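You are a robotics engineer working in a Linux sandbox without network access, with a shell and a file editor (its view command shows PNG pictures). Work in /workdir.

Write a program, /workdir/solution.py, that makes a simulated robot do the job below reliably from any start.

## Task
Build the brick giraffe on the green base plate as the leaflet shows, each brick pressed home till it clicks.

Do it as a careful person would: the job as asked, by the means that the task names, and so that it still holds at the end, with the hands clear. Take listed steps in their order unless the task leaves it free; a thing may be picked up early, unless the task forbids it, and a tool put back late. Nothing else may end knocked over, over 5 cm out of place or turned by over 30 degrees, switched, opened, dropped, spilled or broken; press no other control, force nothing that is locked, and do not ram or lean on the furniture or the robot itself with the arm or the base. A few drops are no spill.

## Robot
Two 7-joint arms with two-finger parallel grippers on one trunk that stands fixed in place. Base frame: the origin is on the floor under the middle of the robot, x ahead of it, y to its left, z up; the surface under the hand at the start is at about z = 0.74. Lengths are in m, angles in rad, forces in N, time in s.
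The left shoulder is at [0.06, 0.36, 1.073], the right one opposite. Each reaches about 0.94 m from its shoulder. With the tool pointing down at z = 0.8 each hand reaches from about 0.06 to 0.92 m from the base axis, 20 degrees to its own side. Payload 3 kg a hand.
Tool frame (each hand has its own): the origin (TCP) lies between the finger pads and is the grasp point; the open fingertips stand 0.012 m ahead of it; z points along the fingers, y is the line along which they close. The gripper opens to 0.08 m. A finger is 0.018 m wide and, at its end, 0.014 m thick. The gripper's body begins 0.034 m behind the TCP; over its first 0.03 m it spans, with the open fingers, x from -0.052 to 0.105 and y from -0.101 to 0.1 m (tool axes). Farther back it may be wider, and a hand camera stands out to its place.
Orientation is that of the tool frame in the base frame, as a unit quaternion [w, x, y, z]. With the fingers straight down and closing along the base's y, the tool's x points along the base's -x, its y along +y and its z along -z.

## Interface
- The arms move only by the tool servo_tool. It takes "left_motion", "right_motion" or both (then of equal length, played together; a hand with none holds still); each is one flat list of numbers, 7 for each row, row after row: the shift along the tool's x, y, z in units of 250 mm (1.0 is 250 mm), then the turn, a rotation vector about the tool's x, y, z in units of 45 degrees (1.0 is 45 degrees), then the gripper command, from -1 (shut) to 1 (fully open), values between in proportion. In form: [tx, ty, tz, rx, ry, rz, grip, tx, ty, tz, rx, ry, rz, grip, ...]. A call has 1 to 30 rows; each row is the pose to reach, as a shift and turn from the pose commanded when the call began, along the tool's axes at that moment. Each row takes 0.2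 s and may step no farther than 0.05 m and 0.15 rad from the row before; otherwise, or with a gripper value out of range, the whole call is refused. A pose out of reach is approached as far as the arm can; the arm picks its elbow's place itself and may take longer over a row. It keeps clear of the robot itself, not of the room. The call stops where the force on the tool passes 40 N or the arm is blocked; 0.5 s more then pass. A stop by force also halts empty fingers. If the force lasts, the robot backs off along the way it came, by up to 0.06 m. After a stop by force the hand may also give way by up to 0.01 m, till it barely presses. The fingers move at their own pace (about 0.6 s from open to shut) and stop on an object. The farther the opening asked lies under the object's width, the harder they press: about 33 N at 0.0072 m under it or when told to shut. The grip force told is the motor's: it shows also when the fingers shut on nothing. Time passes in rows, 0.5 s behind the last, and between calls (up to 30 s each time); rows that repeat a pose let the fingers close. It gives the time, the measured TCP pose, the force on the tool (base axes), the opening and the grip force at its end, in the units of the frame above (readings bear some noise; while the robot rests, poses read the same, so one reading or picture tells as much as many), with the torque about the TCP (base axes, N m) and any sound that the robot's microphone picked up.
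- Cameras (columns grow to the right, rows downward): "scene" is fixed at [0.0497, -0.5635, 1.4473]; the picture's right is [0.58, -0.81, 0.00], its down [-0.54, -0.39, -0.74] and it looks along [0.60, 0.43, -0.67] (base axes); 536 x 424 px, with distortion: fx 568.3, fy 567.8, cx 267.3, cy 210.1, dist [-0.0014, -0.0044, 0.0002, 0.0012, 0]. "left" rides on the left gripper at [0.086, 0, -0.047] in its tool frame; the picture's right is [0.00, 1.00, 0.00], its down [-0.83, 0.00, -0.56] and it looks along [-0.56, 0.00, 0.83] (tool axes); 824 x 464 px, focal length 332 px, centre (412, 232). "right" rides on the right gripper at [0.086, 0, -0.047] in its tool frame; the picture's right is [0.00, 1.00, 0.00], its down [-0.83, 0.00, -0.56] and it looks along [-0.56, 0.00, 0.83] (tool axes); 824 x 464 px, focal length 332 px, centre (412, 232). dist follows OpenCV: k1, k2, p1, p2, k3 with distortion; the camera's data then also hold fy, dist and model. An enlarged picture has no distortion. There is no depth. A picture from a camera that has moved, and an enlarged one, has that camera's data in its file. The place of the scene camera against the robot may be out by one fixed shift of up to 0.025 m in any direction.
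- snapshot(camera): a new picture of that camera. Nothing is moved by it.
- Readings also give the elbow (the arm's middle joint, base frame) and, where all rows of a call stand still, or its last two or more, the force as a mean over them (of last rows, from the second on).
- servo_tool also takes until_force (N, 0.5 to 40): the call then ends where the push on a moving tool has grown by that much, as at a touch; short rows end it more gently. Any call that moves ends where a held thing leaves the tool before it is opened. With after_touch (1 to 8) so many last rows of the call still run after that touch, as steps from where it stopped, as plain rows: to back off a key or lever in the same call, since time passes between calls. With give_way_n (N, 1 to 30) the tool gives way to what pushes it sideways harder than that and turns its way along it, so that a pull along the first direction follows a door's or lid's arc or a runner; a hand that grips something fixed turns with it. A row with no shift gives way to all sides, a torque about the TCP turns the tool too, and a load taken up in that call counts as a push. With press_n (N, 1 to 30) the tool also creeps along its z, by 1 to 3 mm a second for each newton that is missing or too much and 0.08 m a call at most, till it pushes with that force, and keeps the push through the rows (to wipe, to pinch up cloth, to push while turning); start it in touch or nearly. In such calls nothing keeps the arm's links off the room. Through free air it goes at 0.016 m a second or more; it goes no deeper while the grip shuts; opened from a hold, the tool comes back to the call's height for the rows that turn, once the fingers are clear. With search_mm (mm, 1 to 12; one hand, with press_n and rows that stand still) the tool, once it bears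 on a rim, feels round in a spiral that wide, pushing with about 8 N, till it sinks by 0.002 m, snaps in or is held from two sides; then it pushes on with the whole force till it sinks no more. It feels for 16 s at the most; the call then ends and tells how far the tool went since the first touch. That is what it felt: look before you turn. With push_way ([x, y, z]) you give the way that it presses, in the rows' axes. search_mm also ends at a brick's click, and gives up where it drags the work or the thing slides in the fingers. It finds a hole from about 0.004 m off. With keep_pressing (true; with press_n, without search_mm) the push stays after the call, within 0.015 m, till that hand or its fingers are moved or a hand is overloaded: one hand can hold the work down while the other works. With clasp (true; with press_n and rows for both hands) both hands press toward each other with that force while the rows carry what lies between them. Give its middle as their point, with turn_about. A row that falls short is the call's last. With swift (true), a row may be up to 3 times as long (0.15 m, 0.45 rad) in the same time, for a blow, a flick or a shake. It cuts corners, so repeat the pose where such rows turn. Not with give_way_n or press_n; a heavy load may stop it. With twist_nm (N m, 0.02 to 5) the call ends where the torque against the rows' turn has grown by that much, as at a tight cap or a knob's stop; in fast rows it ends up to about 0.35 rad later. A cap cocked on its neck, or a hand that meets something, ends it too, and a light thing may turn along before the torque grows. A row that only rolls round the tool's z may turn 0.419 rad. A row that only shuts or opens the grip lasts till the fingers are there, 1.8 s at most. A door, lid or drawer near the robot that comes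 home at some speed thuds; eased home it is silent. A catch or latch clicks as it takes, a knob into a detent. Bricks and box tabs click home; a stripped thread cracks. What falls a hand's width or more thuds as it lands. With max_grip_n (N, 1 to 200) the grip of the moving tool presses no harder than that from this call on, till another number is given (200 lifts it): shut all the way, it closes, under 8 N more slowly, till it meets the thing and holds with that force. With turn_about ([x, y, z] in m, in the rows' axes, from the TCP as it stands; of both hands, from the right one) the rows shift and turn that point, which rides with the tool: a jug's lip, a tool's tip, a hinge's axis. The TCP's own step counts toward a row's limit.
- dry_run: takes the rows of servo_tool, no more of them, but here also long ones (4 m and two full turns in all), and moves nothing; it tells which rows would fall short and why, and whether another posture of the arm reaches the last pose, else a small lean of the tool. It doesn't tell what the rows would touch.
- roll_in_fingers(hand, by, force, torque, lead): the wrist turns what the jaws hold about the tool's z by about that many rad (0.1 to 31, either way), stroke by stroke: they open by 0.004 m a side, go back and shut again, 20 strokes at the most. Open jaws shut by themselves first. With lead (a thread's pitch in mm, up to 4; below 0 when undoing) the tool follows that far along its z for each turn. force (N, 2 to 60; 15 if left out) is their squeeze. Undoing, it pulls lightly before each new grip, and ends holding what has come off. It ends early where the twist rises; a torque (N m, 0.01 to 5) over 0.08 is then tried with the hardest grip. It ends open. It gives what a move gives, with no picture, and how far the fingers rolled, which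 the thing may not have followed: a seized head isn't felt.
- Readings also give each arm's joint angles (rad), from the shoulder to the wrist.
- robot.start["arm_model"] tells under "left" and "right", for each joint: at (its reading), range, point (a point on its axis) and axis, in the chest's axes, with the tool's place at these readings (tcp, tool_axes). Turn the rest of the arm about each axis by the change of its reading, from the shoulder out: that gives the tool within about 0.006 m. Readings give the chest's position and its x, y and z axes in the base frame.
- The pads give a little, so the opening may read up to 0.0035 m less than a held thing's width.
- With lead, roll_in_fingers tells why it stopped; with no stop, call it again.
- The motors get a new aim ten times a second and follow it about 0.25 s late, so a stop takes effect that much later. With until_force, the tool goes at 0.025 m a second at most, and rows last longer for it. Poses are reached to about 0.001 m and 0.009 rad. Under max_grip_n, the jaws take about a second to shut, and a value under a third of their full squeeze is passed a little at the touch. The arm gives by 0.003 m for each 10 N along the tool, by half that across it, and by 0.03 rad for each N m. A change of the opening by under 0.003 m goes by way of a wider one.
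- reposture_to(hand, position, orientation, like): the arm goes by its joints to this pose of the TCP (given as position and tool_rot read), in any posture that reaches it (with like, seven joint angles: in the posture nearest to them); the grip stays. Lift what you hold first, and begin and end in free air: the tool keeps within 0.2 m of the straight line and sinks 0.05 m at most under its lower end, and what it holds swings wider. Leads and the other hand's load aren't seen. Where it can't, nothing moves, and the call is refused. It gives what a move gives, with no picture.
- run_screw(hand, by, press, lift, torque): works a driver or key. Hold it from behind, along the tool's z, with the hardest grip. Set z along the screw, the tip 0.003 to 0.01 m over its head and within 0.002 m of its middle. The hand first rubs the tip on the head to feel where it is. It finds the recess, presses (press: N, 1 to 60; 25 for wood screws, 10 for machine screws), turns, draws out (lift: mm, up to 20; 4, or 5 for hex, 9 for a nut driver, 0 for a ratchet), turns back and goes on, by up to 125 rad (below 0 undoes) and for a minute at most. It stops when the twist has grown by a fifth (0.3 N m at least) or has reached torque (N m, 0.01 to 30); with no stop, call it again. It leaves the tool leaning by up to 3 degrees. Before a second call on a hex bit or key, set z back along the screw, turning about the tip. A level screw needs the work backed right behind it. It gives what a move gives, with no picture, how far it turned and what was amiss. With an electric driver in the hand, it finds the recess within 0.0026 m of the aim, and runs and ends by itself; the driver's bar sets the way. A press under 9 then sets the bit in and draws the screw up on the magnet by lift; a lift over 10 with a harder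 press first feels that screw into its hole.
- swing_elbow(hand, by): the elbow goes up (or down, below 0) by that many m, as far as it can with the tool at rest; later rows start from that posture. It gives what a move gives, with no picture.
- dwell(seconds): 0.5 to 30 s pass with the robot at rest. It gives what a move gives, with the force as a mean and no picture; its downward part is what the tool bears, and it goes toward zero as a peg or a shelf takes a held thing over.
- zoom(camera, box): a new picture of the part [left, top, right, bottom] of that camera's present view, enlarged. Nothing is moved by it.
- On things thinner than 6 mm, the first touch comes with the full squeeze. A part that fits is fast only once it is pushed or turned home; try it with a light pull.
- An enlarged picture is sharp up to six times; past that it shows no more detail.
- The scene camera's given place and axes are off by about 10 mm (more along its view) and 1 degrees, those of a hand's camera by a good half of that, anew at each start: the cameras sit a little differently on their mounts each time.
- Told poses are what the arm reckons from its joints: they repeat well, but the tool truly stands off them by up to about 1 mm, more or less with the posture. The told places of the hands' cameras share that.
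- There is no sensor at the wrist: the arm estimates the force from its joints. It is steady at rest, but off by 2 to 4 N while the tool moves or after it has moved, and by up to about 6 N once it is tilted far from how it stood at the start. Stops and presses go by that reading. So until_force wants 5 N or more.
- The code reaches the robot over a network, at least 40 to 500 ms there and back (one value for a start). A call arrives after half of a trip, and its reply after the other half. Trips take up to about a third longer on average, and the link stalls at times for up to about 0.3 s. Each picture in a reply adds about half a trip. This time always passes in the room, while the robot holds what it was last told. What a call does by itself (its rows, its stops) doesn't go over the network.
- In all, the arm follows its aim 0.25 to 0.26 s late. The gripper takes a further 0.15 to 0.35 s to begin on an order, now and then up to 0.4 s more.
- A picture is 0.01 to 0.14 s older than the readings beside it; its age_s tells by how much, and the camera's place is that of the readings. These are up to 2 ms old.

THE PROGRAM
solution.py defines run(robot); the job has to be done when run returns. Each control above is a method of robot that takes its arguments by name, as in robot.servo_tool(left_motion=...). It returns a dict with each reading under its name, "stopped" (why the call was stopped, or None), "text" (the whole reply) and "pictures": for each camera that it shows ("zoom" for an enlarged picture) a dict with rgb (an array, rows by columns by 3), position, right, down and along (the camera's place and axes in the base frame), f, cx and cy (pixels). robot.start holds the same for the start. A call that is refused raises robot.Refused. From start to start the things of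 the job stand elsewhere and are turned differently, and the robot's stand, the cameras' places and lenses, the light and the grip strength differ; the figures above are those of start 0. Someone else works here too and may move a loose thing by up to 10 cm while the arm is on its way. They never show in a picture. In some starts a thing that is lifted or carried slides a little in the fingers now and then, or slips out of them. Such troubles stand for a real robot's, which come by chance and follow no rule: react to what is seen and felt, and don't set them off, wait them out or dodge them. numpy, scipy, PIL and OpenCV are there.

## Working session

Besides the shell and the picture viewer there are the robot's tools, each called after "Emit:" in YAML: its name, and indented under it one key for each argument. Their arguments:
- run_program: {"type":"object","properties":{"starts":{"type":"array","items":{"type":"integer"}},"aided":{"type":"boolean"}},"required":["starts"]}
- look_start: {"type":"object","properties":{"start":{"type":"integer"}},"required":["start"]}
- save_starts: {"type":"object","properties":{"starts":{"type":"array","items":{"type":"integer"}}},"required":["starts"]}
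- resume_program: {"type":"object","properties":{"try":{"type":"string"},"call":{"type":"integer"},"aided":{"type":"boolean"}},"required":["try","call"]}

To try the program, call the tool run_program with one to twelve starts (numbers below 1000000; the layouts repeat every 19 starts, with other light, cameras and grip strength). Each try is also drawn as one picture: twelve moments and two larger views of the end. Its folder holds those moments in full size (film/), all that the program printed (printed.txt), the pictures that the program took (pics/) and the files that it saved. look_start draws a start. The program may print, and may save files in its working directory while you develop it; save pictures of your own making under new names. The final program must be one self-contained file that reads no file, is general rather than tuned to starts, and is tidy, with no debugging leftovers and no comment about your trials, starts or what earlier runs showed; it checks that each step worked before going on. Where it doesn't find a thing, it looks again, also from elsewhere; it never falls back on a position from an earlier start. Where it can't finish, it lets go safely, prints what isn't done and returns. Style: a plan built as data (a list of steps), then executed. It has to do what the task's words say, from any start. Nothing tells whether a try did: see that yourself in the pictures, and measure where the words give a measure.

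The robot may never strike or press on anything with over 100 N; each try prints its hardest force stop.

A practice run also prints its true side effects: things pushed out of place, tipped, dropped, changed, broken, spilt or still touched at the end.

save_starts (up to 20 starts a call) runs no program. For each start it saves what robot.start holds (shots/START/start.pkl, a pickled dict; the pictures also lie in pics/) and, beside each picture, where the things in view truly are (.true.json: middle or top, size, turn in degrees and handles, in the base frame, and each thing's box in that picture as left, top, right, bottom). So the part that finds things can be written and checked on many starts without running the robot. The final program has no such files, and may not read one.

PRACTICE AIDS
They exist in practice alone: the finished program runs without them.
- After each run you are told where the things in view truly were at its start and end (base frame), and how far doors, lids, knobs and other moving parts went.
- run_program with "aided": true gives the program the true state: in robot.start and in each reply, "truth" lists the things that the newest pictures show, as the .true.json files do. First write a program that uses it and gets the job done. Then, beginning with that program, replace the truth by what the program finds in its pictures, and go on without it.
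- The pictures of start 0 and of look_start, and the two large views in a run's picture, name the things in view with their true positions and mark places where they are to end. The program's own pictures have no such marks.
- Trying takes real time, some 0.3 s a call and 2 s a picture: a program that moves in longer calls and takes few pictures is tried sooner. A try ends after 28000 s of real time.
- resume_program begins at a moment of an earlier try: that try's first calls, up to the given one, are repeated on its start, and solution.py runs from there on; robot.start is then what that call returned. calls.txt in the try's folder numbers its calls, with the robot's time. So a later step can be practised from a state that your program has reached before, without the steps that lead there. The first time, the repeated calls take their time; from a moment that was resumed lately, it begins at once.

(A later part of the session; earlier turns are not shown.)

Emit:
run_program:
  starts: [92,93,94,95,96,97,98,99,100,101,102,103]

```text
start 92: the program ran to its end; ended at 655 s after 289 calls; force stops 0; side effects: none; picture: runs/026_start92/film.png
truly, at the start (base frame, m): green base plate middle [0.569, 0.134, 0.754], turned 4.0 degrees; black two-by-two brick middle [0.483, 0.024, 0.761], turned 176.0 degrees; black two-by-two brick middle [0.715, -0.238, 0.761], turned 62.0 degrees; light green two-by-two brick middle [0.485, -0.155, 0.761], turned 31.0 degrees; yellow two-by-two brick middle [0.669, -0.037, 0.761], turned 60.0 degrees; yellow two-by-two brick middle [0.564, -0.039, 0.761], turned 141.0 degrees; yellow two-by-two brick middle [0.623, 0.51, 0.752], turned -175.0 degrees; yellow two-by-two brick middle [0.452, -0.036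, 0.761], turned -1.0 degrees; yellow two-by-six brick middle [0.529, 0.369, 0.761], turned -89.0 degrees; yellow two-by-two sloped brick middle [0.717, 0.213, 0.761], turned 4.0 degrees; brown two-by-two brick middle [0.717, 0.495, 0.752], turned -116.0 degrees; yellow two-by-two brick middle [0.607, 0.35, 0.761], turned 97.0 degrees; yellow two-by-two sloped brick middle [0.633, 0.421, 0.761], turned 113.0 degrees; brown two-by-two brick middle [0.691, -0.154, 0.761], turned 88.0 degrees; yellow two-by-two brick middle [0.693, 0.049, 0.761], turned -168.0 degrees; brown two-by-two brick middle [0.471, 0.275, 0.761], turned 95.0 degrees
truly, at the end (base frame, m): green base plate middle [0.57, 0.133, 0.754], turned 3.0 degrees; black two-by-two brick middle [0.522, 0.13, 0.767], turned -177.0 degrees; black two-by-two brick middle [0.586, 0.134, 0.767], turned 93.0 degrees; light green two-by-two brick middle [0.635, 0.104, 0.767], turned 3.0 degrees; yellow two-by-two brick middle [0.586, 0.134, 0.805], turned 93.0 degrees; yellow two-by-two brick middle [0.586, 0.134, 0.786], turned -177.0 degrees; yellow two-by-two brick middle [0.585, 0.133, 0.921], turned -177.0 degrees; yellow two-by-two brick middle [0.522, 0.13, 0.805], turned 3.0 degrees; yellow two-by-six brick middle [0.554, 0.132, 0.825], turned -177.0 degrees; yellow two-by-two sloped brick middle [0.554, 0.132, 0.863], turned -177.0 degrees; brown two-by-two brick middle [0.586, 0.133, 0.863], turned -87.0 degrees; yellow two-by-two brick middle [0.586, 0.134, 0.844], turned 93.0 degrees; yellow two-by-two sloped brick middle [0.522, 0.13, 0.844], turned -177.0 degrees; brown two-by-two brick middle [0.585, 0.133, 0.902], turned 93.0 degrees; yellow two-by-two brick middle [0.522, 0.13, 0.786], turned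 -177.0 degrees; brown two-by-two brick middle [0.554, 0.132, 0.844], turned -177.0 degrees
20 of 20 bricks are built in

start 93: the program ran to its end; ended at 745 s after 311 calls; force stops 0; side effects: none; picture: runs/026_start93/film.png
truly, at the start (base frame, m): green base plate middle [0.457, -0.098, 0.754], turned 91.0 degrees; black two-by-two brick middle [0.583, -0.048, 0.761], turned 21.0 degrees; black two-by-two brick middle [0.393, -0.395, 0.761], turned 166.0 degrees; light green two-by-two brick middle [0.293, -0.411, 0.752], turned -27.0 degrees; yellow two-by-two brick middle [0.592, -0.388, 0.761], turned 179.0 degrees; yellow two-by-two brick middle [0.563, -0.327, 0.761], turned 153.0 degrees; yellow two-by-two brick middle [0.343, -0.007, 0.761], turned -146.0 degrees; yellow two-by-two brick middle [0.512, -0.43, 0.761], turned -151.0 degrees; yellow two-by-six brick middle [0.505, 0.066, 0.761], turned 173.0 degrees; yellow two-by-two sloped brick middle [0.341, 0.051, 0.761], turned -97.0 degrees; brown two-by-two brick middle [0.295, 0.32, 0.752], turned -109.0 degrees; yellow two-by-two brick middle [0.594, 0.017, 0.761], turned 160.0 degrees; yellow two-by-two sloped brick middle [0.482, 0.183, 0.761], turned -155.0 degrees; brown two-by-two brick middle [0.344, -0.149, 0.761], turned 177.0 degrees; yellow two-by-two brick middle [0.427, 0.153, 0.761], turned -43.0 degrees; brown two-by-two brick middle [0.548, -0.111, 0.761], turned 147.0 degrees
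truly, at the end (base frame, m): green base plate middle [0.458, -0.095, 0.754], turned 90.0 degrees; black two-by-two brick middle [0.458, -0.143, 0.767], turned 0.0 degrees; black two-by-two brick middle [0.458, -0.079, 0.767], turned 180.0 degrees; light green two-by-two brick middle [0.49, -0.031, 0.767], turned 90.0 degrees; yellow two-by-two brick middle [0.457, -0.079, 0.882], turned 180.0 degrees; yellow two-by-two brick middle [0.457, -0.079, 0.844], turned 180.0 degrees; yellow two-by-two brick middle [0.458, -0.143, 0.786], turned 180.0 degrees; yellow two-by-two brick middle [0.457, -0.079, 0.921], turned 180.0 degrees; yellow two-by-six brick middle [0.458, -0.111, 0.825], turned -90.0 degrees; yellow two-by-two sloped brick middle [0.457, -0.143, 0.844], turned -90.0 degrees; brown two-by-two brick middle [0.457, -0.079, 0.902], turned -90.0 degrees; yellow two-by-two brick middle [0.458, -0.079, 0.786], turned 90.0 degrees; yellow two-by-two sloped brick middle [0.457, -0.111, 0.863], turned -90.0 degrees; brown two-by-two brick middle [0.457, -0.111, 0.844], turned -90.0 degrees; yellow two-by-two brick middle [0.458, -0.143, 0.806], turned -90.0 degrees; brown two-by-two brick middle [0.457, -0.079, 0.863], turned 180.0 degrees
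20 of 20 bricks are built in

start 94: the program ran to its end; ended at 893 s after 375 calls; force stops 0; side effects: none; picture: runs/026_start94/film.png
truly, at the start (base frame, m): green base plate middle [0.691, -0.144, 0.754], turned -177.0 degrees; black two-by-two brick middle [0.531, 0.022, 0.761], turned -147.0 degrees; black two-by-two brick middle [0.489, -0.199, 0.761], turned -170.0 degrees; light green two-by-two brick middle [0.729, -0.443, 0.761], turned 154.0 degrees; yellow two-by-two brick middle [0.559, -0.461, 0.761], turned 3.0 degrees; yellow two-by-two brick middle [0.609, -0.313, 0.761], turned -15.0 degrees; yellow two-by-two brick middle [0.671, 0.048, 0.761], turned 59.0 degrees; yellow two-by-two brick middle [0.617, -0.053, 0.761], turned -164.0 degrees; yellow two-by-six brick middle [0.561, 0.391, 0.752], turned -169.0 degrees; yellow two-by-two sloped brick middle [0.576, 0.261, 0.761], turned 100.0 degrees; brown two-by-two brick middle [0.693, 0.205, 0.761], turned 76.0 degrees; yellow two-by-two brick middle [0.66, 0.27, 0.761], turned 81.0 degrees; yellow two-by-two sloped brick middle [0.591, 0.141, 0.761], turned 27.0 degrees; brown two-by-two brick middle [0.519, -0.14, 0.761], turned 83.0 degrees; yellow two-by-two brick middle [0.58, 0.333, 0.752], turned 145.0 degrees; brown two-by-two brick middle [0.714, 0.12, 0.761], turned 55.0 degrees
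truly, at the end (base frame, m): green base plate middle [0.704, -0.144, 0.756], turned -177.0 degrees; black two-by-two brick middle [0.656, -0.147, 0.768], turned -177.0 degrees; black two-by-two brick middle [0.72, -0.144, 0.77], turned -177.0 degrees; light green two-by-two brick middle [0.769, -0.173, 0.771], turned -177.0 degrees; yellow two-by-two brick middle [0.719, -0.143, 0.808], turned 3.0 degrees; yellow two-by-two brick middle [0.719, -0.143, 0.789], turned 3.0 degrees; yellow two-by-two brick middle [0.655, -0.147, 0.806], turned 93.0 degrees; yellow two-by-two brick middle [0.655, -0.147, 0.787], turned -177.0 degrees; yellow two-by-six brick middle [0.686, -0.145, 0.826], turned -177.0 degrees; yellow two-by-two sloped brick middle [0.685, -0.145, 0.865], turned -177.0 degrees; brown two-by-two brick middle [0.716, -0.144, 0.904], turned 3.0 degrees; yellow two-by-two brick middle [0.717, -0.144, 0.885], turned 3.0 degrees; yellow two-by-two sloped brick middle [0.654, -0.147, 0.845], turned -177.0 degrees; brown two-by-two brick middle [0.686, -0.145, 0.846], turned 93.0 degrees; yellow two-by-two brick middle [0.716, -0.144, 0.923], turned 93.0 degrees; brown two-by-two brick middle [0.717, -0.144, 0.866], turned -177.0 degrees
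20 of 20 bricks are built in

start 95: the program ran to its end; ended at 753 s after 328 calls; force stops 1, the hardest at 40 N; side effects: none; picture: runs/026_start95/film.png
truly, at the start (base frame, m): green base plate middle [0.619, -0.155, 0.754], turned -80.0 degrees; black two-by-two brick middle [0.748, -0.081, 0.761], turned 17.0 degrees; black two-by-two brick middle [0.702, -0.459, 0.761], turned -33.0 degrees; light green two-by-two brick middle [0.728, -0.321, 0.761], turned -17.0 degrees; yellow two-by-two brick middle [0.519, -0.151, 0.761], turned 43.0 degrees; yellow two-by-two brick middle [0.601, -0.415, 0.761], turned 135.0 degrees; yellow two-by-two brick middle [0.55, 0.368, 0.752], turned -97.0 degrees; yellow two-by-two brick middle [0.719, -0.003, 0.761], turned 69.0 degrees; yellow two-by-six brick middle [0.551, 0.236, 0.761], turned 148.0 degrees; yellow two-by-two sloped brick middle [0.439, 0.099, 0.752], turned -14.0 degrees; brown two-by-two brick middle [0.658, 0.226, 0.761], turned 74.0 degrees; yellow two-by-two brick middle [0.76, -0.194, 0.761], turned 172.0 degrees; yellow two-by-two sloped brick middle [0.584, 0.005, 0.761], turned 84.0 degrees; brown two-by-two brick middle [0.712, -0.172, 0.761], turned -9.0 degrees; yellow two-by-two brick middle [0.73, 0.139, 0.761], turned 169.0 degrees; brown two-by-two brick middle [0.638, 0.174, 0.761], turned -68.0 degrees
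truly, at the end (base frame, m): green base plate middle [0.616, -0.152, 0.754], turned -81.0 degrees; black two-by-two brick middle [0.624, -0.2, 0.767], turned 10.0 degrees; black two-by-two brick middle [0.614, -0.137, 0.767], turned 9.0 degrees; light green two-by-two brick middle [0.638, -0.084, 0.767], turned 9.0 degrees; yellow two-by-two brick middle [0.614, -0.137, 0.786], turned 9.0 degrees; yellow two-by-two brick middle [0.624, -0.2, 0.806], turned 100.0 degrees; yellow two-by-two brick middle [0.613, -0.137, 0.921], turned -80.0 degrees; yellow two-by-two brick middle [0.614, -0.137, 0.805], turned 99.0 degrees; yellow two-by-six brick middle [0.619, -0.168, 0.825], turned 100.0 degrees; yellow two-by-two sloped brick middle [0.619, -0.168, 0.863], turned -81.0 degrees; brown two-by-two brick middle [0.613, -0.137, 0.902], turned 100.0 degrees; yellow two-by-two brick middle [0.624, -0.2, 0.786], turned -170.0 degrees; yellow two-by-two sloped brick middle [0.624, -0.2, 0.844], turned -81.0 degrees; brown two-by-two brick middle [0.619, -0.168, 0.844], turned -80.0 degrees; yellow two-by-two brick middle [0.613, -0.137, 0.844], turned -170.0 degrees; brown two-by-two brick middle [0.613, -0.137, 0.863], turned -81.0 degrees
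  trouble: the brick slipped out of the fingers
  trouble: the brick slipped out of the fingers
20 of 20 bricks are built in

start 96: the program ran to its end; ended at 734 s after 275 calls; force stops 0; side effects: none; picture: runs/026_start96/film.png
truly, at the start (base frame, m): green base plate middle [0.504, -0.147, 0.754], turned 176.0 degrees; black two-by-two brick middle [0.706, -0.339, 0.761], turned 84.0 degrees; black two-by-two brick middle [0.5, -0.459, 0.761], turned -165.0 degrees; light green two-by-two brick middle [0.642, -0.102, 0.761], turned -139.0 degrees; yellow two-by-two brick middle [0.69, -0.174, 0.761], turned 87.0 degrees; yellow two-by-two brick middle [0.576, -0.425, 0.761], turned 155.0 degrees; yellow two-by-two brick middle [0.766, 0.153, 0.752], turned -44.0 degrees; yellow two-by-two brick middle [0.522, -0.301, 0.761], turned 82.0 degrees; yellow two-by-six brick middle [0.551, 0.065, 0.761], turned -120.0 degrees; yellow two-by-two sloped brick middle [0.541, 0.249, 0.761], turned -167.0 degrees; brown two-by-two brick middle [0.502, 0.378, 0.752], turned -95.0 degrees; yellow two-by-two brick middle [0.613, 0.175, 0.761], turned -16.0 degrees; yellow two-by-two sloped brick middle [0.471, 0.002, 0.761], turned 131.0 degrees; brown two-by-two brick middle [0.491, -0.41, 0.761], turned -91.0 degrees; yellow two-by-two brick middle [0.438, 0.368, 0.752], turned -120.0 degrees; brown two-by-two brick middle [0.7, 0.346, 0.752], turned -31.0 degrees
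truly, at the end (base frame, m): green base plate middle [0.504, -0.145, 0.754], turned 176.0 degrees; black two-by-two brick middle [0.552, -0.149, 0.767], turned 86.0 degrees; black two-by-two brick middle [0.488, -0.144, 0.767], turned 176.0 degrees; light green two-by-two brick middle [0.442, -0.108, 0.767], turned -94.0 degrees; yellow two-by-two brick middle [0.488, -0.144, 0.786], turned 86.0 degrees; yellow two-by-two brick middle [0.488, -0.144, 0.805], turned 176.0 degrees; yellow two-by-two brick middle [0.766, 0.153, 0.752], turned -44.0 degrees; yellow two-by-two brick middle [0.552, -0.149, 0.805], turned 86.0 degrees; yellow two-by-six brick middle [0.504, -0.145, 0.825], turned 176.0 degrees; yellow two-by-two sloped brick middle [0.541, 0.249, 0.761], turned -167.0 degrees; brown two-by-two brick middle [0.502, 0.378, 0.752], turned -95.0 degrees; yellow two-by-two brick middle [0.465, 0.129, 0.761], turned 0.0 degrees; yellow two-by-two sloped brick middle [0.471, 0.002, 0.761], turned 131.0 degrees; brown two-by-two brick middle [0.491, -0.41, 0.761], turned -91.0 degrees; yellow two-by-two brick middle [0.438, 0.368, 0.752], turned -120.0 degrees; brown two-by-two brick middle [0.7, 0.346, 0.752], turned -31.0 degrees
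  trouble: the model is not where it was
  trouble: the model is not where it was
  trouble: the model is not where it was
  trouble: the model is not where it was
  trouble: the model is not where it was
  trouble: the model is not where it was
  trouble: the model is not where it was
  trouble: the model is not where it was
not done: leaflet step 6, yellow 2x2
not done: leaflet step 6, brown 2x2
not done: leaflet step 6, yellow 2x2 slope
not done: leaflet step 7, brown 2x2
not done: leaflet step 7, yellow 2x2 slope
not done: leaflet step 8, yellow 2x2
not done: leaflet step 8, brown 2x2
not done: leaflet step 9, yellow 2x2
not done: leaflet step 9, yellow 2x3
not done: leaflet step 10, yellow 2x3 slope
not done: leaflet step 11, black horn
not done: leaflet step 11, black horn
8 of 20 bricks are built in

start 97: the program ran to its end; ended at 642 s after 281 calls; force stops 0; side effects: none; picture: runs/026_start97/film.png
truly, at the start (base frame, m): green base plate middle [0.607, -0.148, 0.754], turned 91.0 degrees; black two-by-two brick middle [0.557, -0.271, 0.761], turned 128.0 degrees; black two-by-two brick middle [0.729, -0.476, 0.761], turned 48.0 degrees; light green two-by-two brick middle [0.572, -0.338, 0.761], turned -163.0 degrees; yellow two-by-two brick middle [0.495, -0.44, 0.761], turned -33.0 degrees; yellow two-by-two brick middle [0.593, -0.487, 0.761], turned -175.0 degrees; yellow two-by-two brick middle [0.553, 0.155, 0.761], turned -155.0 degrees; yellow two-by-two brick middle [0.72, -0.258, 0.761], turned -70.0 degrees; yellow two-by-six brick middle [0.505, 0.309, 0.752], turned 52.0 degrees; yellow two-by-two sloped brick middle [0.648, 0.159, 0.761], turned -13.0 degrees; brown two-by-two brick middle [0.493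, -0.244, 0.761], turned -56.0 degrees; yellow two-by-two brick middle [0.493, -0.075, 0.761], turned -40.0 degrees; yellow two-by-two sloped brick middle [0.722, -0.032, 0.761], turned -42.0 degrees; brown two-by-two brick middle [0.722, -0.331, 0.761], turned 133.0 degrees; yellow two-by-two brick middle [0.723, 0.226, 0.761], turned -77.0 degrees; brown two-by-two brick middle [0.643, 0.013, 0.761], turned -61.0 degrees
truly, at the end (base frame, m): green base plate middle [0.609, -0.15, 0.754], turned 91.0 degrees; black two-by-two brick middle [0.608, -0.102, 0.767], turned 91.0 degrees; black two-by-two brick middle [0.609, -0.166, 0.767], turned 91.0 degrees; light green two-by-two brick middle [0.577, -0.214, 0.767], turned -179.0 degrees; yellow two-by-two brick middle [0.609, -0.166, 0.805], turned 0.0 degrees; yellow two-by-two brick middle [0.609, -0.166, 0.786], turned -179.0 degrees; yellow two-by-two brick middle [0.608, -0.166, 0.844], turned -180.0 degrees; yellow two-by-two brick middle [0.608, -0.102, 0.786], turned -89.0 degrees; yellow two-by-six brick middle [0.608, -0.134, 0.825], turned 91.0 degrees; yellow two-by-two sloped brick middle [0.608, -0.102, 0.844], turned 90.0 degrees; brown two-by-two brick middle [0.608, -0.166, 0.902], turned -89.0 degrees; yellow two-by-two brick middle [0.608, -0.102, 0.805], turned 0.0 degrees; yellow two-by-two sloped brick middle [0.608, -0.134, 0.863], turned 91.0 degrees; brown two-by-two brick middle [0.608, -0.166, 0.863], turned 90.0 degrees; yellow two-by-two brick middle [0.608, -0.166, 0.921], turned -89.0 degrees; brown two-by-two brick middle [0.608, -0.134, 0.844], turned -89.0 degrees
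20 of 20 bricks are built in

start 98: the program ran to its end; ended at 821 s after 340 calls; force stops 0; side effects: none; picture: runs/026_start98/film.png
truly, at the start (base frame, m): green base plate middle [0.611, -0.053, 0.754], turned -130.0 degrees; black two-by-two brick middle [0.646, -0.214, 0.761], turned 7.0 degrees; black two-by-two brick middle [0.642, -0.365, 0.761], turned -144.0 degrees; light green two-by-two brick middle [0.602, -0.265, 0.761], turned -114.0 degrees; yellow two-by-two brick middle [0.577, -0.339, 0.761], turned -117.0 degrees; yellow two-by-two brick middle [0.78, -0.417, 0.761], turned 170.0 degrees; yellow two-by-two brick middle [0.579, 0.099, 0.761], turned 167.0 degrees; yellow two-by-two brick middle [0.703, -0.324, 0.761], turned -109.0 degrees; yellow two-by-six brick middle [0.811, 0.362, 0.752], turned -132.0 degrees; yellow two-by-two sloped brick middle [0.589, 0.369, 0.752], turned -18.0 degrees; brown two-by-two brick middle [0.689, 0.183, 0.761], turned 93.0 degrees; yellow two-by-two brick middle [0.695, 0.359, 0.752], turned 58.0 degrees; yellow two-by-two sloped brick middle [0.604, 0.233, 0.761], turned -77.0 degrees; brown two-by-two brick middle [0.491, -0.206, 0.752], turned -150.0 degrees; yellow two-by-two brick middle [0.755, 0.095, 0.761], turned -178.0 degrees; brown two-by-two brick middle [0.757, 0.144, 0.761], turned 79.0 degrees
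truly, at the end (base frame, m): green base plate middle [0.611, -0.052, 0.754], turned -131.0 degrees; black two-by-two brick middle [0.642, -0.016, 0.767], turned 49.0 degrees; black two-by-two brick middle [0.601, -0.065, 0.767], turned -131.0 degrees; light green two-by-two brick middle [0.545, -0.08, 0.767], turned -41.0 degrees; yellow two-by-two brick middle [0.601, -0.065, 0.786], turned -131.0 degrees; yellow two-by-two brick middle [0.601, -0.065, 0.882], turned -131.0 degrees; yellow two-by-two brick middle [0.642, -0.016, 0.805], turned 139.0 degrees; yellow two-by-two brick middle [0.642, -0.016, 0.786], turned -131.0 degrees; yellow two-by-six brick middle [0.622, -0.04, 0.825], turned -131.0 degrees; yellow two-by-two sloped brick middle [0.642, -0.016, 0.844], turned 49.0 degrees; brown two-by-two brick middle [0.621, -0.04, 0.844], turned 49.0 degrees; yellow two-by-two brick middle [0.601, -0.065, 0.844], turned 49.0 degrees; yellow two-by-two sloped brick middle [0.621, -0.04, 0.863], turned 49.0 degrees; brown two-by-two brick middle [0.601, -0.065, 0.902], turned -131.0 degrees; yellow two-by-two brick middle [0.601, -0.065, 0.805], turned 139.0 degrees; brown two-by-two brick middle [0.601, -0.065, 0.863], turned 49.0 degrees
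  trouble: the brick slipped out of the fingers
20 of 20 bricks are built in

start 99: the program ran to its end; ended at 673 s after 306 calls; force stops 0; side effects: none; picture: runs/026_start99/film.png
truly, at the start (base frame, m): green base plate middle [0.482, 0.045, 0.754], turned -151.0 degrees; black two-by-two brick middle [0.632, 0.157, 0.761], turned -43.0 degrees; black two-by-two brick middle [0.423, -0.17, 0.761], turned -143.0 degrees; light green two-by-two brick middle [0.611, 0.02, 0.761], turned -75.0 degrees; yellow two-by-two brick middle [0.393, -0.294, 0.761], turned -135.0 degrees; yellow two-by-two brick middle [0.634, -0.17, 0.761], turned -77.0 degrees; yellow two-by-two brick middle [0.432, 0.182, 0.761], turned 7.0 degrees; yellow two-by-two brick middle [0.463, -0.294, 0.761], turned -171.0 degrees; yellow two-by-six brick middle [0.509, 0.411, 0.761], turned -170.0 degrees; yellow two-by-two sloped brick middle [0.471, 0.297, 0.761], turned -142.0 degrees; brown two-by-two brick middle [0.549, 0.169, 0.761], turned -36.0 degrees; yellow two-by-two brick middle [0.566, 0.308, 0.761], turned -82.0 degrees; yellow two-by-two sloped brick middle [0.61, 0.493, 0.752], turned 54.0 degrees; brown two-by-two brick middle [0.599, -0.28, 0.761], turned -34.0 degrees; yellow two-by-two brick middle [0.501, 0.518, 0.752], turned 122.0 degrees; brown two-by-two brick middle [0.658, 0.423, 0.761], turned -117.0 degrees
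truly, at the end (base frame, m): green base plate middle [0.481, 0.048, 0.754], turned -152.0 degrees; black two-by-two brick middle [0.495, 0.055, 0.767], turned -62.0 degrees; black two-by-two brick middle [0.439, 0.025, 0.767], turned -152.0 degrees; light green two-by-two brick middle [0.553, 0.05, 0.767], turned -62.0 degrees; yellow two-by-two brick middle [0.495, 0.055, 0.921], turned -151.0 degrees; yellow two-by-two brick middle [0.496, 0.055, 0.844], turned -62.0 degrees; yellow two-by-two brick middle [0.439, 0.025, 0.786], turned 28.0 degrees; yellow two-by-two brick middle [0.495, 0.055, 0.882], turned -152.0 degrees; yellow two-by-six brick middle [0.467, 0.04, 0.825], turned 28.0 degrees; yellow two-by-two sloped brick middle [0.439, 0.025, 0.844], turned -152.0 degrees; brown two-by-two brick middle [0.467, 0.04, 0.844], turned 118.0 degrees; yellow two-by-two brick middle [0.495, 0.055, 0.786], turned -62.0 degrees; yellow two-by-two sloped brick middle [0.467, 0.04, 0.863], turned -152.0 degrees; brown two-by-two brick middle [0.495, 0.055, 0.902], turned -62.0 degrees; yellow two-by-two brick middle [0.495, 0.055, 0.805], turned 118.0 degrees; brown two-by-two brick middle [0.495, 0.055, 0.863], turned -152.0 degrees
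  trouble: the brick slipped out of the fingers
20 of 20 bricks are built in

start 100: the program ran to its end; ended at 938 s after 409 calls; force stops 0; side effects: none; picture: runs/026_start100/film.png
truly, at the start (base frame, m): green base plate middle [0.708, -0.137, 0.754], turned 91.0 degrees; black two-by-two brick middle [0.734, -0.349, 0.761], turned -66.0 degrees; black two-by-two brick middle [0.829, -0.118, 0.761], turned 21.0 degrees; light green two-by-two brick middle [0.801, -0.307, 0.761], turned -43.0 degrees; yellow two-by-two brick middle [0.59, -0.421, 0.761], turned 103.0 degrees; yellow two-by-two brick middle [0.808, -0.198, 0.761], turned 84.0 degrees; yellow two-by-two brick middle [0.819, 0.044, 0.761], turned 35.0 degrees; yellow two-by-two brick middle [0.84, -0.043, 0.761], turned -11.0 degrees; yellow two-by-six brick middle [0.692, 0.15, 0.761], turned 84.0 degrees; yellow two-by-two sloped brick middle [0.739, 0.361, 0.752], turned -85.0 degrees; brown two-by-two brick middle [0.605, -0.096, 0.761], turned -26.0 degrees; yellow two-by-two brick middle [0.855, 0.208, 0.761], turned 169.0 degrees; yellow two-by-two sloped brick middle [0.815, 0.391, 0.752], turned 7.0 degrees; brown two-by-two brick middle [0.766, -0.462, 0.761], turned -71.0 degrees; yellow two-by-two brick middle [0.678, 0.237, 0.761], turned 98.0 degrees; brown two-by-two brick middle [0.788, 0.14, 0.761], turned -5.0 degrees
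truly, at the end (base frame, m): green base plate middle [0.711, -0.135, 0.754], turned 91.0 degrees; black two-by-two brick middle [0.712, -0.183, 0.767], turned -89.0 degrees; black two-by-two brick middle [0.711, -0.119, 0.767], turned 1.0 degrees; light green two-by-two brick middle [0.742, -0.071, 0.767], turned 1.0 degrees; yellow two-by-two brick middle [0.711, -0.119, 0.786], turned 91.0 degrees; yellow two-by-two brick middle [0.712, -0.183, 0.786], turned 91.0 degrees; yellow two-by-two brick middle [0.711, -0.119, 0.806], turned 91.0 degrees; yellow two-by-two brick middle [0.712, -0.183, 0.806], turned -89.0 degrees; yellow two-by-six brick middle [0.711, -0.151, 0.825], turned 91.0 degrees; yellow two-by-two sloped brick middle [0.712, -0.183, 0.844], turned -89.0 degrees; brown two-by-two brick middle [0.711, -0.151, 0.844], turned 91.0 degrees; yellow two-by-two brick middle [0.711, -0.119, 0.844], turned -179.0 degrees; yellow two-by-two sloped brick middle [0.711, -0.151, 0.863], turned -89.0 degrees; brown two-by-two brick middle [0.711, -0.119, 0.863], turned -89.0 degrees; yellow two-by-two brick middle [0.711, -0.119, 0.882], turned 91.0 degrees; brown two-by-two brick middle [0.711, -0.12, 0.902], turned 1.0 degrees
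20 of 20 bricks are built in

start 101: the program ran to its end; ended at 645 s after 283 calls; force stops 0; side effects: none; picture: runs/026_start101/film.png
truly, at the start (base frame, m): green base plate middle [0.485, -0.111, 0.754], turned 5.0 degrees; black two-by-two brick middle [0.638, -0.201, 0.761], turned 149.0 degrees; black two-by-two brick middle [0.406, -0.395, 0.761], turned -46.0 degrees; light green two-by-two brick middle [0.627, -0.143, 0.761], turned 168.0 degrees; yellow two-by-two brick middle [0.555, -0.399, 0.761], turned -50.0 degrees; yellow two-by-two brick middle [0.615, -0.064, 0.761], turned 131.0 degrees; yellow two-by-two brick middle [0.429, 0.308, 0.761], turned 98.0 degrees; yellow two-by-two brick middle [0.52, -0.335, 0.761], turned -84.0 degrees; yellow two-by-six brick middle [0.641, 0.049, 0.761], turned -72.0 degrees; yellow two-by-two sloped brick middle [0.458, 0.423, 0.752], turned 10.0 degrees; brown two-by-two brick middle [0.467, 0.107, 0.761], turned 3.0 degrees; yellow two-by-two brick middle [0.476, 0.203, 0.761], turned -47.0 degrees; yellow two-by-two sloped brick middle [0.643, 0.312, 0.761], turned 31.0 degrees; brown two-by-two brick middle [0.456, -0.347, 0.761], turned 63.0 degrees; yellow two-by-two brick middle [0.627, 0.251, 0.761], turned 160.0 degrees; brown two-by-two brick middle [0.653, 0.184, 0.761], turned 4.0 degrees
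truly, at the end (base frame, m): green base plate middle [0.484, -0.108, 0.754], turned 5.0 degrees; black two-by-two brick middle [0.436, -0.112, 0.767], turned -175.0 degrees; black two-by-two brick middle [0.5, -0.107, 0.767], turned -85.0 degrees; light green two-by-two brick middle [0.55, -0.135, 0.767], turned -175.0 degrees; yellow two-by-two brick middle [0.436, -0.112, 0.806], turned -85.0 degrees; yellow two-by-two brick middle [0.436, -0.112, 0.786], turned 95.0 degrees; yellow two-by-two brick middle [0.5, -0.107, 0.921], turned 95.0 degrees; yellow two-by-two brick middle [0.5, -0.107, 0.786], turned -85.0 degrees; yellow two-by-six brick middle [0.468, -0.11, 0.825], turned -175.0 degrees; yellow two-by-two sloped brick middle [0.468, -0.11, 0.863], turned -175.0 degrees; brown two-by-two brick middle [0.468, -0.11, 0.844], turned 95.0 degrees; yellow two-by-two brick middle [0.5, -0.107, 0.805], turned -85.0 degrees; yellow two-by-two sloped brick middle [0.436, -0.113, 0.844], turned -175.0 degrees; brown two-by-two brick middle [0.5, -0.107, 0.902], turned 95.0 degrees; yellow two-by-two brick middle [0.5, -0.107, 0.882], turned 95.0 degrees; brown two-by-two brick middle [0.5, -0.107, 0.863], turned -85.0 degrees
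20 of 20 bricks are built in

start 102: the program ran to its end; ended at 650 s after 289 calls; force stops 0; side effects: none; picture: runs/026_start102/film.png
truly, at the start (base frame, m): green base plate middle [0.607, -0.098, 0.754], turned 91.0 degrees; black two-by-two brick middle [0.635, -0.257, 0.761], turned 171.0 degrees; black two-by-two brick middle [0.707, -0.379, 0.761], turned -78.0 degrees; light green two-by-two brick middle [0.599, -0.459, 0.761], turned -133.0 degrees; yellow two-by-two brick middle [0.699, -0.083, 0.761], turned 119.0 degrees; yellow two-by-two brick middle [0.549, -0.386, 0.761], turned -100.0 degrees; yellow two-by-two brick middle [0.557, 0.364, 0.752], turned 75.0 degrees; yellow two-by-two brick middle [0.54, -0.448, 0.761], turned -110.0 degrees; yellow two-by-six brick middle [0.73, 0.156, 0.761], turned -121.0 degrees; yellow two-by-two sloped brick middle [0.755, -0.042, 0.761], turned -168.0 degrees; brown two-by-two brick middle [0.546, 0.081, 0.761], turned 98.0 degrees; yellow two-by-two brick middle [0.498, 0.374, 0.752], turned -175.0 degrees; yellow two-by-two sloped brick middle [0.545, 0.03, 0.761], turned -178.0 degrees; brown two-by-two brick middle [0.5, -0.167, 0.761], turned -134.0 degrees; yellow two-by-two brick middle [0.698, 0.029, 0.761], turned 84.0 degrees; brown two-by-two brick middle [0.64, 0.37, 0.752], turned -137.0 degrees
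truly, at the end (base frame, m): green base plate middle [0.61, -0.095, 0.754], turned 91.0 degrees; black two-by-two brick middle [0.611, -0.143, 0.767], turned -179.0 degrees; black two-by-two brick middle [0.61, -0.079, 0.767], turned -89.0 degrees; light green two-by-two brick middle [0.641, -0.03, 0.767], turned -89.0 degrees; yellow two-by-two brick middle [0.611, -0.143, 0.786], turned 91.0 degrees; yellow two-by-two brick middle [0.61, -0.079, 0.805], turned -89.0 degrees; yellow two-by-two brick middle [0.61, -0.079, 0.882], turned 1.0 degrees; yellow two-by-two brick middle [0.611, -0.143, 0.806], turned -89.0 degrees; yellow two-by-six brick middle [0.61, -0.111, 0.825], turned -89.0 degrees; yellow two-by-two sloped brick middle [0.611, -0.143, 0.844], turned -89.0 degrees; brown two-by-two brick middle [0.61, -0.079, 0.863], turned 91.0 degrees; yellow two-by-two brick middle [0.609, -0.079, 0.921], turned -179.0 degrees; yellow two-by-two sloped brick middle [0.61, -0.111, 0.863], turned -89.0 degrees; brown two-by-two brick middle [0.61, -0.111, 0.844], turned -89.0 degrees; yellow two-by-two brick middle [0.61, -0.079, 0.786], turned 91.0 degrees; brown two-by-two brick middle [0.609, -0.079, 0.901], turned -179.0 degrees
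20 of 20 bricks are built in

start 103: the program ran to its end; ended at 707 s after 304 calls; force stops 0; side effects: none; picture: runs/026_start103/film.png
truly, at the start (base frame, m): green base plate middle [0.607, -0.098, 0.754], turned 91.0 degrees; black two-by-two brick middle [0.625, -0.382, 0.761], turned 30.0 degrees; black two-by-two brick middle [0.723, -0.411, 0.761], turned 5.0 degrees; light green two-by-two brick middle [0.654, -0.314, 0.761], turned 88.0 degrees; yellow two-by-two brick middle [0.495, -0.1, 0.761], turned -21.0 degrees; yellow two-by-two brick middle [0.648, -0.241, 0.761], turned -100.0 degrees; yellow two-by-two brick middle [0.512, -0.005, 0.761], turned 73.0 degrees; yellow two-by-two brick middle [0.724, -0.151, 0.761], turned -38.0 degrees; yellow two-by-six brick middle [0.508, 0.18, 0.761], turned -80.0 degrees; yellow two-by-two sloped brick middle [0.634, 0.06, 0.761], turned 168.0 degrees; brown two-by-two brick middle [0.441, 0.026, 0.752], turned -175.0 degrees; yellow two-by-two brick middle [0.526, 0.092, 0.761], turned -151.0 degrees; yellow two-by-two sloped brick middle [0.805, 0.258, 0.752], turned -109.0 degrees; brown two-by-two brick middle [0.544, -0.355, 0.761], turned 76.0 degrees; yellow two-by-two brick middle [0.728, 0.346, 0.752], turned 45.0 degrees; brown two-by-two brick middle [0.535, 0.39, 0.752], turned 95.0 degrees
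truly, at the end (base frame, m): green base plate middle [0.608, -0.097, 0.754], turned 91.0 degrees; black two-by-two brick middle [0.609, -0.145, 0.767], turned 1.0 degrees; black two-by-two brick middle [0.608, -0.081, 0.767], turned 1.0 degrees; light green two-by-two brick middle [0.639, -0.033, 0.767], turned 1.0 degrees; yellow two-by-two brick middle [0.609, -0.145, 0.805], turned -89.0 degrees; yellow two-by-two brick middle [0.608, -0.081, 0.805], turned -89.0 degrees; yellow two-by-two brick middle [0.608, -0.081, 0.786], turned 91.0 degrees; yellow two-by-two brick middle [0.609, -0.145, 0.786], turned 1.0 degrees; yellow two-by-six brick middle [0.609, -0.113, 0.825], turned -89.0 degrees; yellow two-by-two sloped brick middle [0.609, -0.145, 0.844], turned -89.0 degrees; brown two-by-two brick middle [0.608, -0.081, 0.863], turned -179.0 degrees; yellow two-by-two brick middle [0.608, -0.081, 0.844], turned -179.0 degrees; yellow two-by-two sloped brick middle [0.608, -0.113, 0.863], turned -89.0 degrees; brown two-by-two brick middle [0.608, -0.113, 0.844], turned 91.0 degrees; yellow two-by-two brick middle [0.607, -0.081, 0.921], turned 1.0 degrees; brown two-by-two brick middle [0.607, -0.081, 0.902], turned 91.0 degrees
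  trouble: the brick slipped out of the fingers
20 of 20 bricks are built in
```

```bash
cd /workdir; ls; ls runs | tail -30; ls runs/026_start96; wc -l dev/src/*.py; md5sum solution.py
```

```text
dev
pics
runs
shots
solution.py
start0
024_start60
024_start61
024_start63
024_start67
024_start70
024_start75
025_start80
025_start81
025_start82
025_start83
025_start84
025_start85
025_start86
025_start87
025_start88
025_start89
025_start90
025_start91
026_start100
026_start101
026_start102
026_start103
026_start92
026_start93
026_start94
026_start95
026_start96
026_start97
026_start98
026_start99
calls.txt
film
film.png
pics
printed.txt
solution.py
  296 dev/src/a_shapes.py
  269 dev/src/b_vision.py
  212 dev/src/c_find.py
  192 dev/src/d_hand.py
  224 dev/src/e_scene.py
  276 dev/src/f_planner.py
  431 dev/src/g_builder.py
 1900 total
4dfdb17177652afc9e31b8f549ddf4a3  solution.py
```

```bash
cd /workdir; cat runs/026_start96/printed.txt; ls runs/026_start96/pics | head -150; wc -l runs/026_start96/calls.txt
```

```text
  trouble: the model is not where it was
  trouble: the model is not where it was
  trouble: the model is not where it was
  trouble: the model is not where it was
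  trouble: the model is not where it was
  trouble: the model is not where it was
  trouble: the model is not where it was
  trouble: the model is not where it was
not done: leaflet step 6, yellow 2x2
not done: leaflet step 6, brown 2x2
not done: leaflet step 6, yellow 2x2 slope
not done: leaflet step 7, brown 2x2
not done: leaflet step 7, yellow 2x2 slope
not done: leaflet step 8, yellow 2x2
not done: leaflet step 8, brown 2x2
not done: leaflet step 9, yellow 2x2
not done: leaflet step 9, yellow 2x3
not done: leaflet step 10, yellow 2x3 slope
not done: leaflet step 11, black horn
not done: leaflet step 11, black horn
8 of 20 bricks are built in
000_left.json
000_left.png
000_right.json
000_right.png
000_scene.json
000_scene.png
003_left.json
003_left.png
004_right.json
004_right.png
009_left.json
009_left.png
012_left.json
012_left.png
015_left.json
015_left.png
018_left.json
018_left.png
024_right.json
024_right.png
027_right.json
027_right.png
031_right.json
031_right.png
034_right.json
034_right.png
039_right.json
039_right.png
041_right.json
041_right.png
045_left.json
045_left.png
047_left.json
047_left.png
052_zoom.json
052_zoom.png
057_right.json
057_right.png
066_zoom.json
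066_zoom.png
071_right.json
071_right.png
079_zoom.json
079_zoom.png
084_right.json
084_right.png
093_zoom.json
093_zoom.png
098_zoom.json
098_zoom.png
107_zoom.json
107_zoom.png
111_zoom.json
111_zoom.png
119_zoom.json
119_zoom.png
124_zoom.json
124_zoom.png
132_zoom.json
132_zoom.png
137_zoom.json
137_zoom.png
146_zoom.json
146_zoom.png
148_left.json
148_left.png
151_zoom.json
151_zoom.png
155_zoom.json
155_zoom.png
163_zoom.json
163_zoom.png
167_zoom.json
167_zoom.png
173_left.json
173_left.png
175_left.json
175_left.png
179_right.json
179_right.png
182_right.json
182_right.png
186_zoom.json
186_zoom.png
190_zoom.json
190_zoom.png
196_left.json
196_left.png
198_left.json
198_left.png
201_right.json
201_right.png
203_right.json
203_right.png
207_zoom.json
207_zoom.png
211_zoom.json
211_zoom.png
217_left.json
217_left.png
219_left.json
219_left.png
222_right.json
222_right.png
224_right.json
224_right.png
228_zoom.json
228_zoom.png
232_zoom.json
232_zoom.png
237_left.json
237_left.png
240_left.json
240_left.png
243_right.json
243_right.png
245_right.json
245_right.png
250_zoom.json
250_zoom.png
254_zoom.json
254_zoom.png
259_left.json
259_left.png
261_left.json
261_left.png
265_right.json
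265_right.png
267_right.json
267_right.png
272_zoom.json
272_zoom.png
276_zoom.json
276_zoom.png
281_left.json
281_left.png
283_left.json
283_left.png
287_right.json
287_right.png
289_right.json
289_right.png
292_zoom.json
292_zoom.png
297_zoom.json
297_zoom.png
302_left.json
302_left.png
304_left.json
304_left.png
275 runs/026_start96/calls.txt
```

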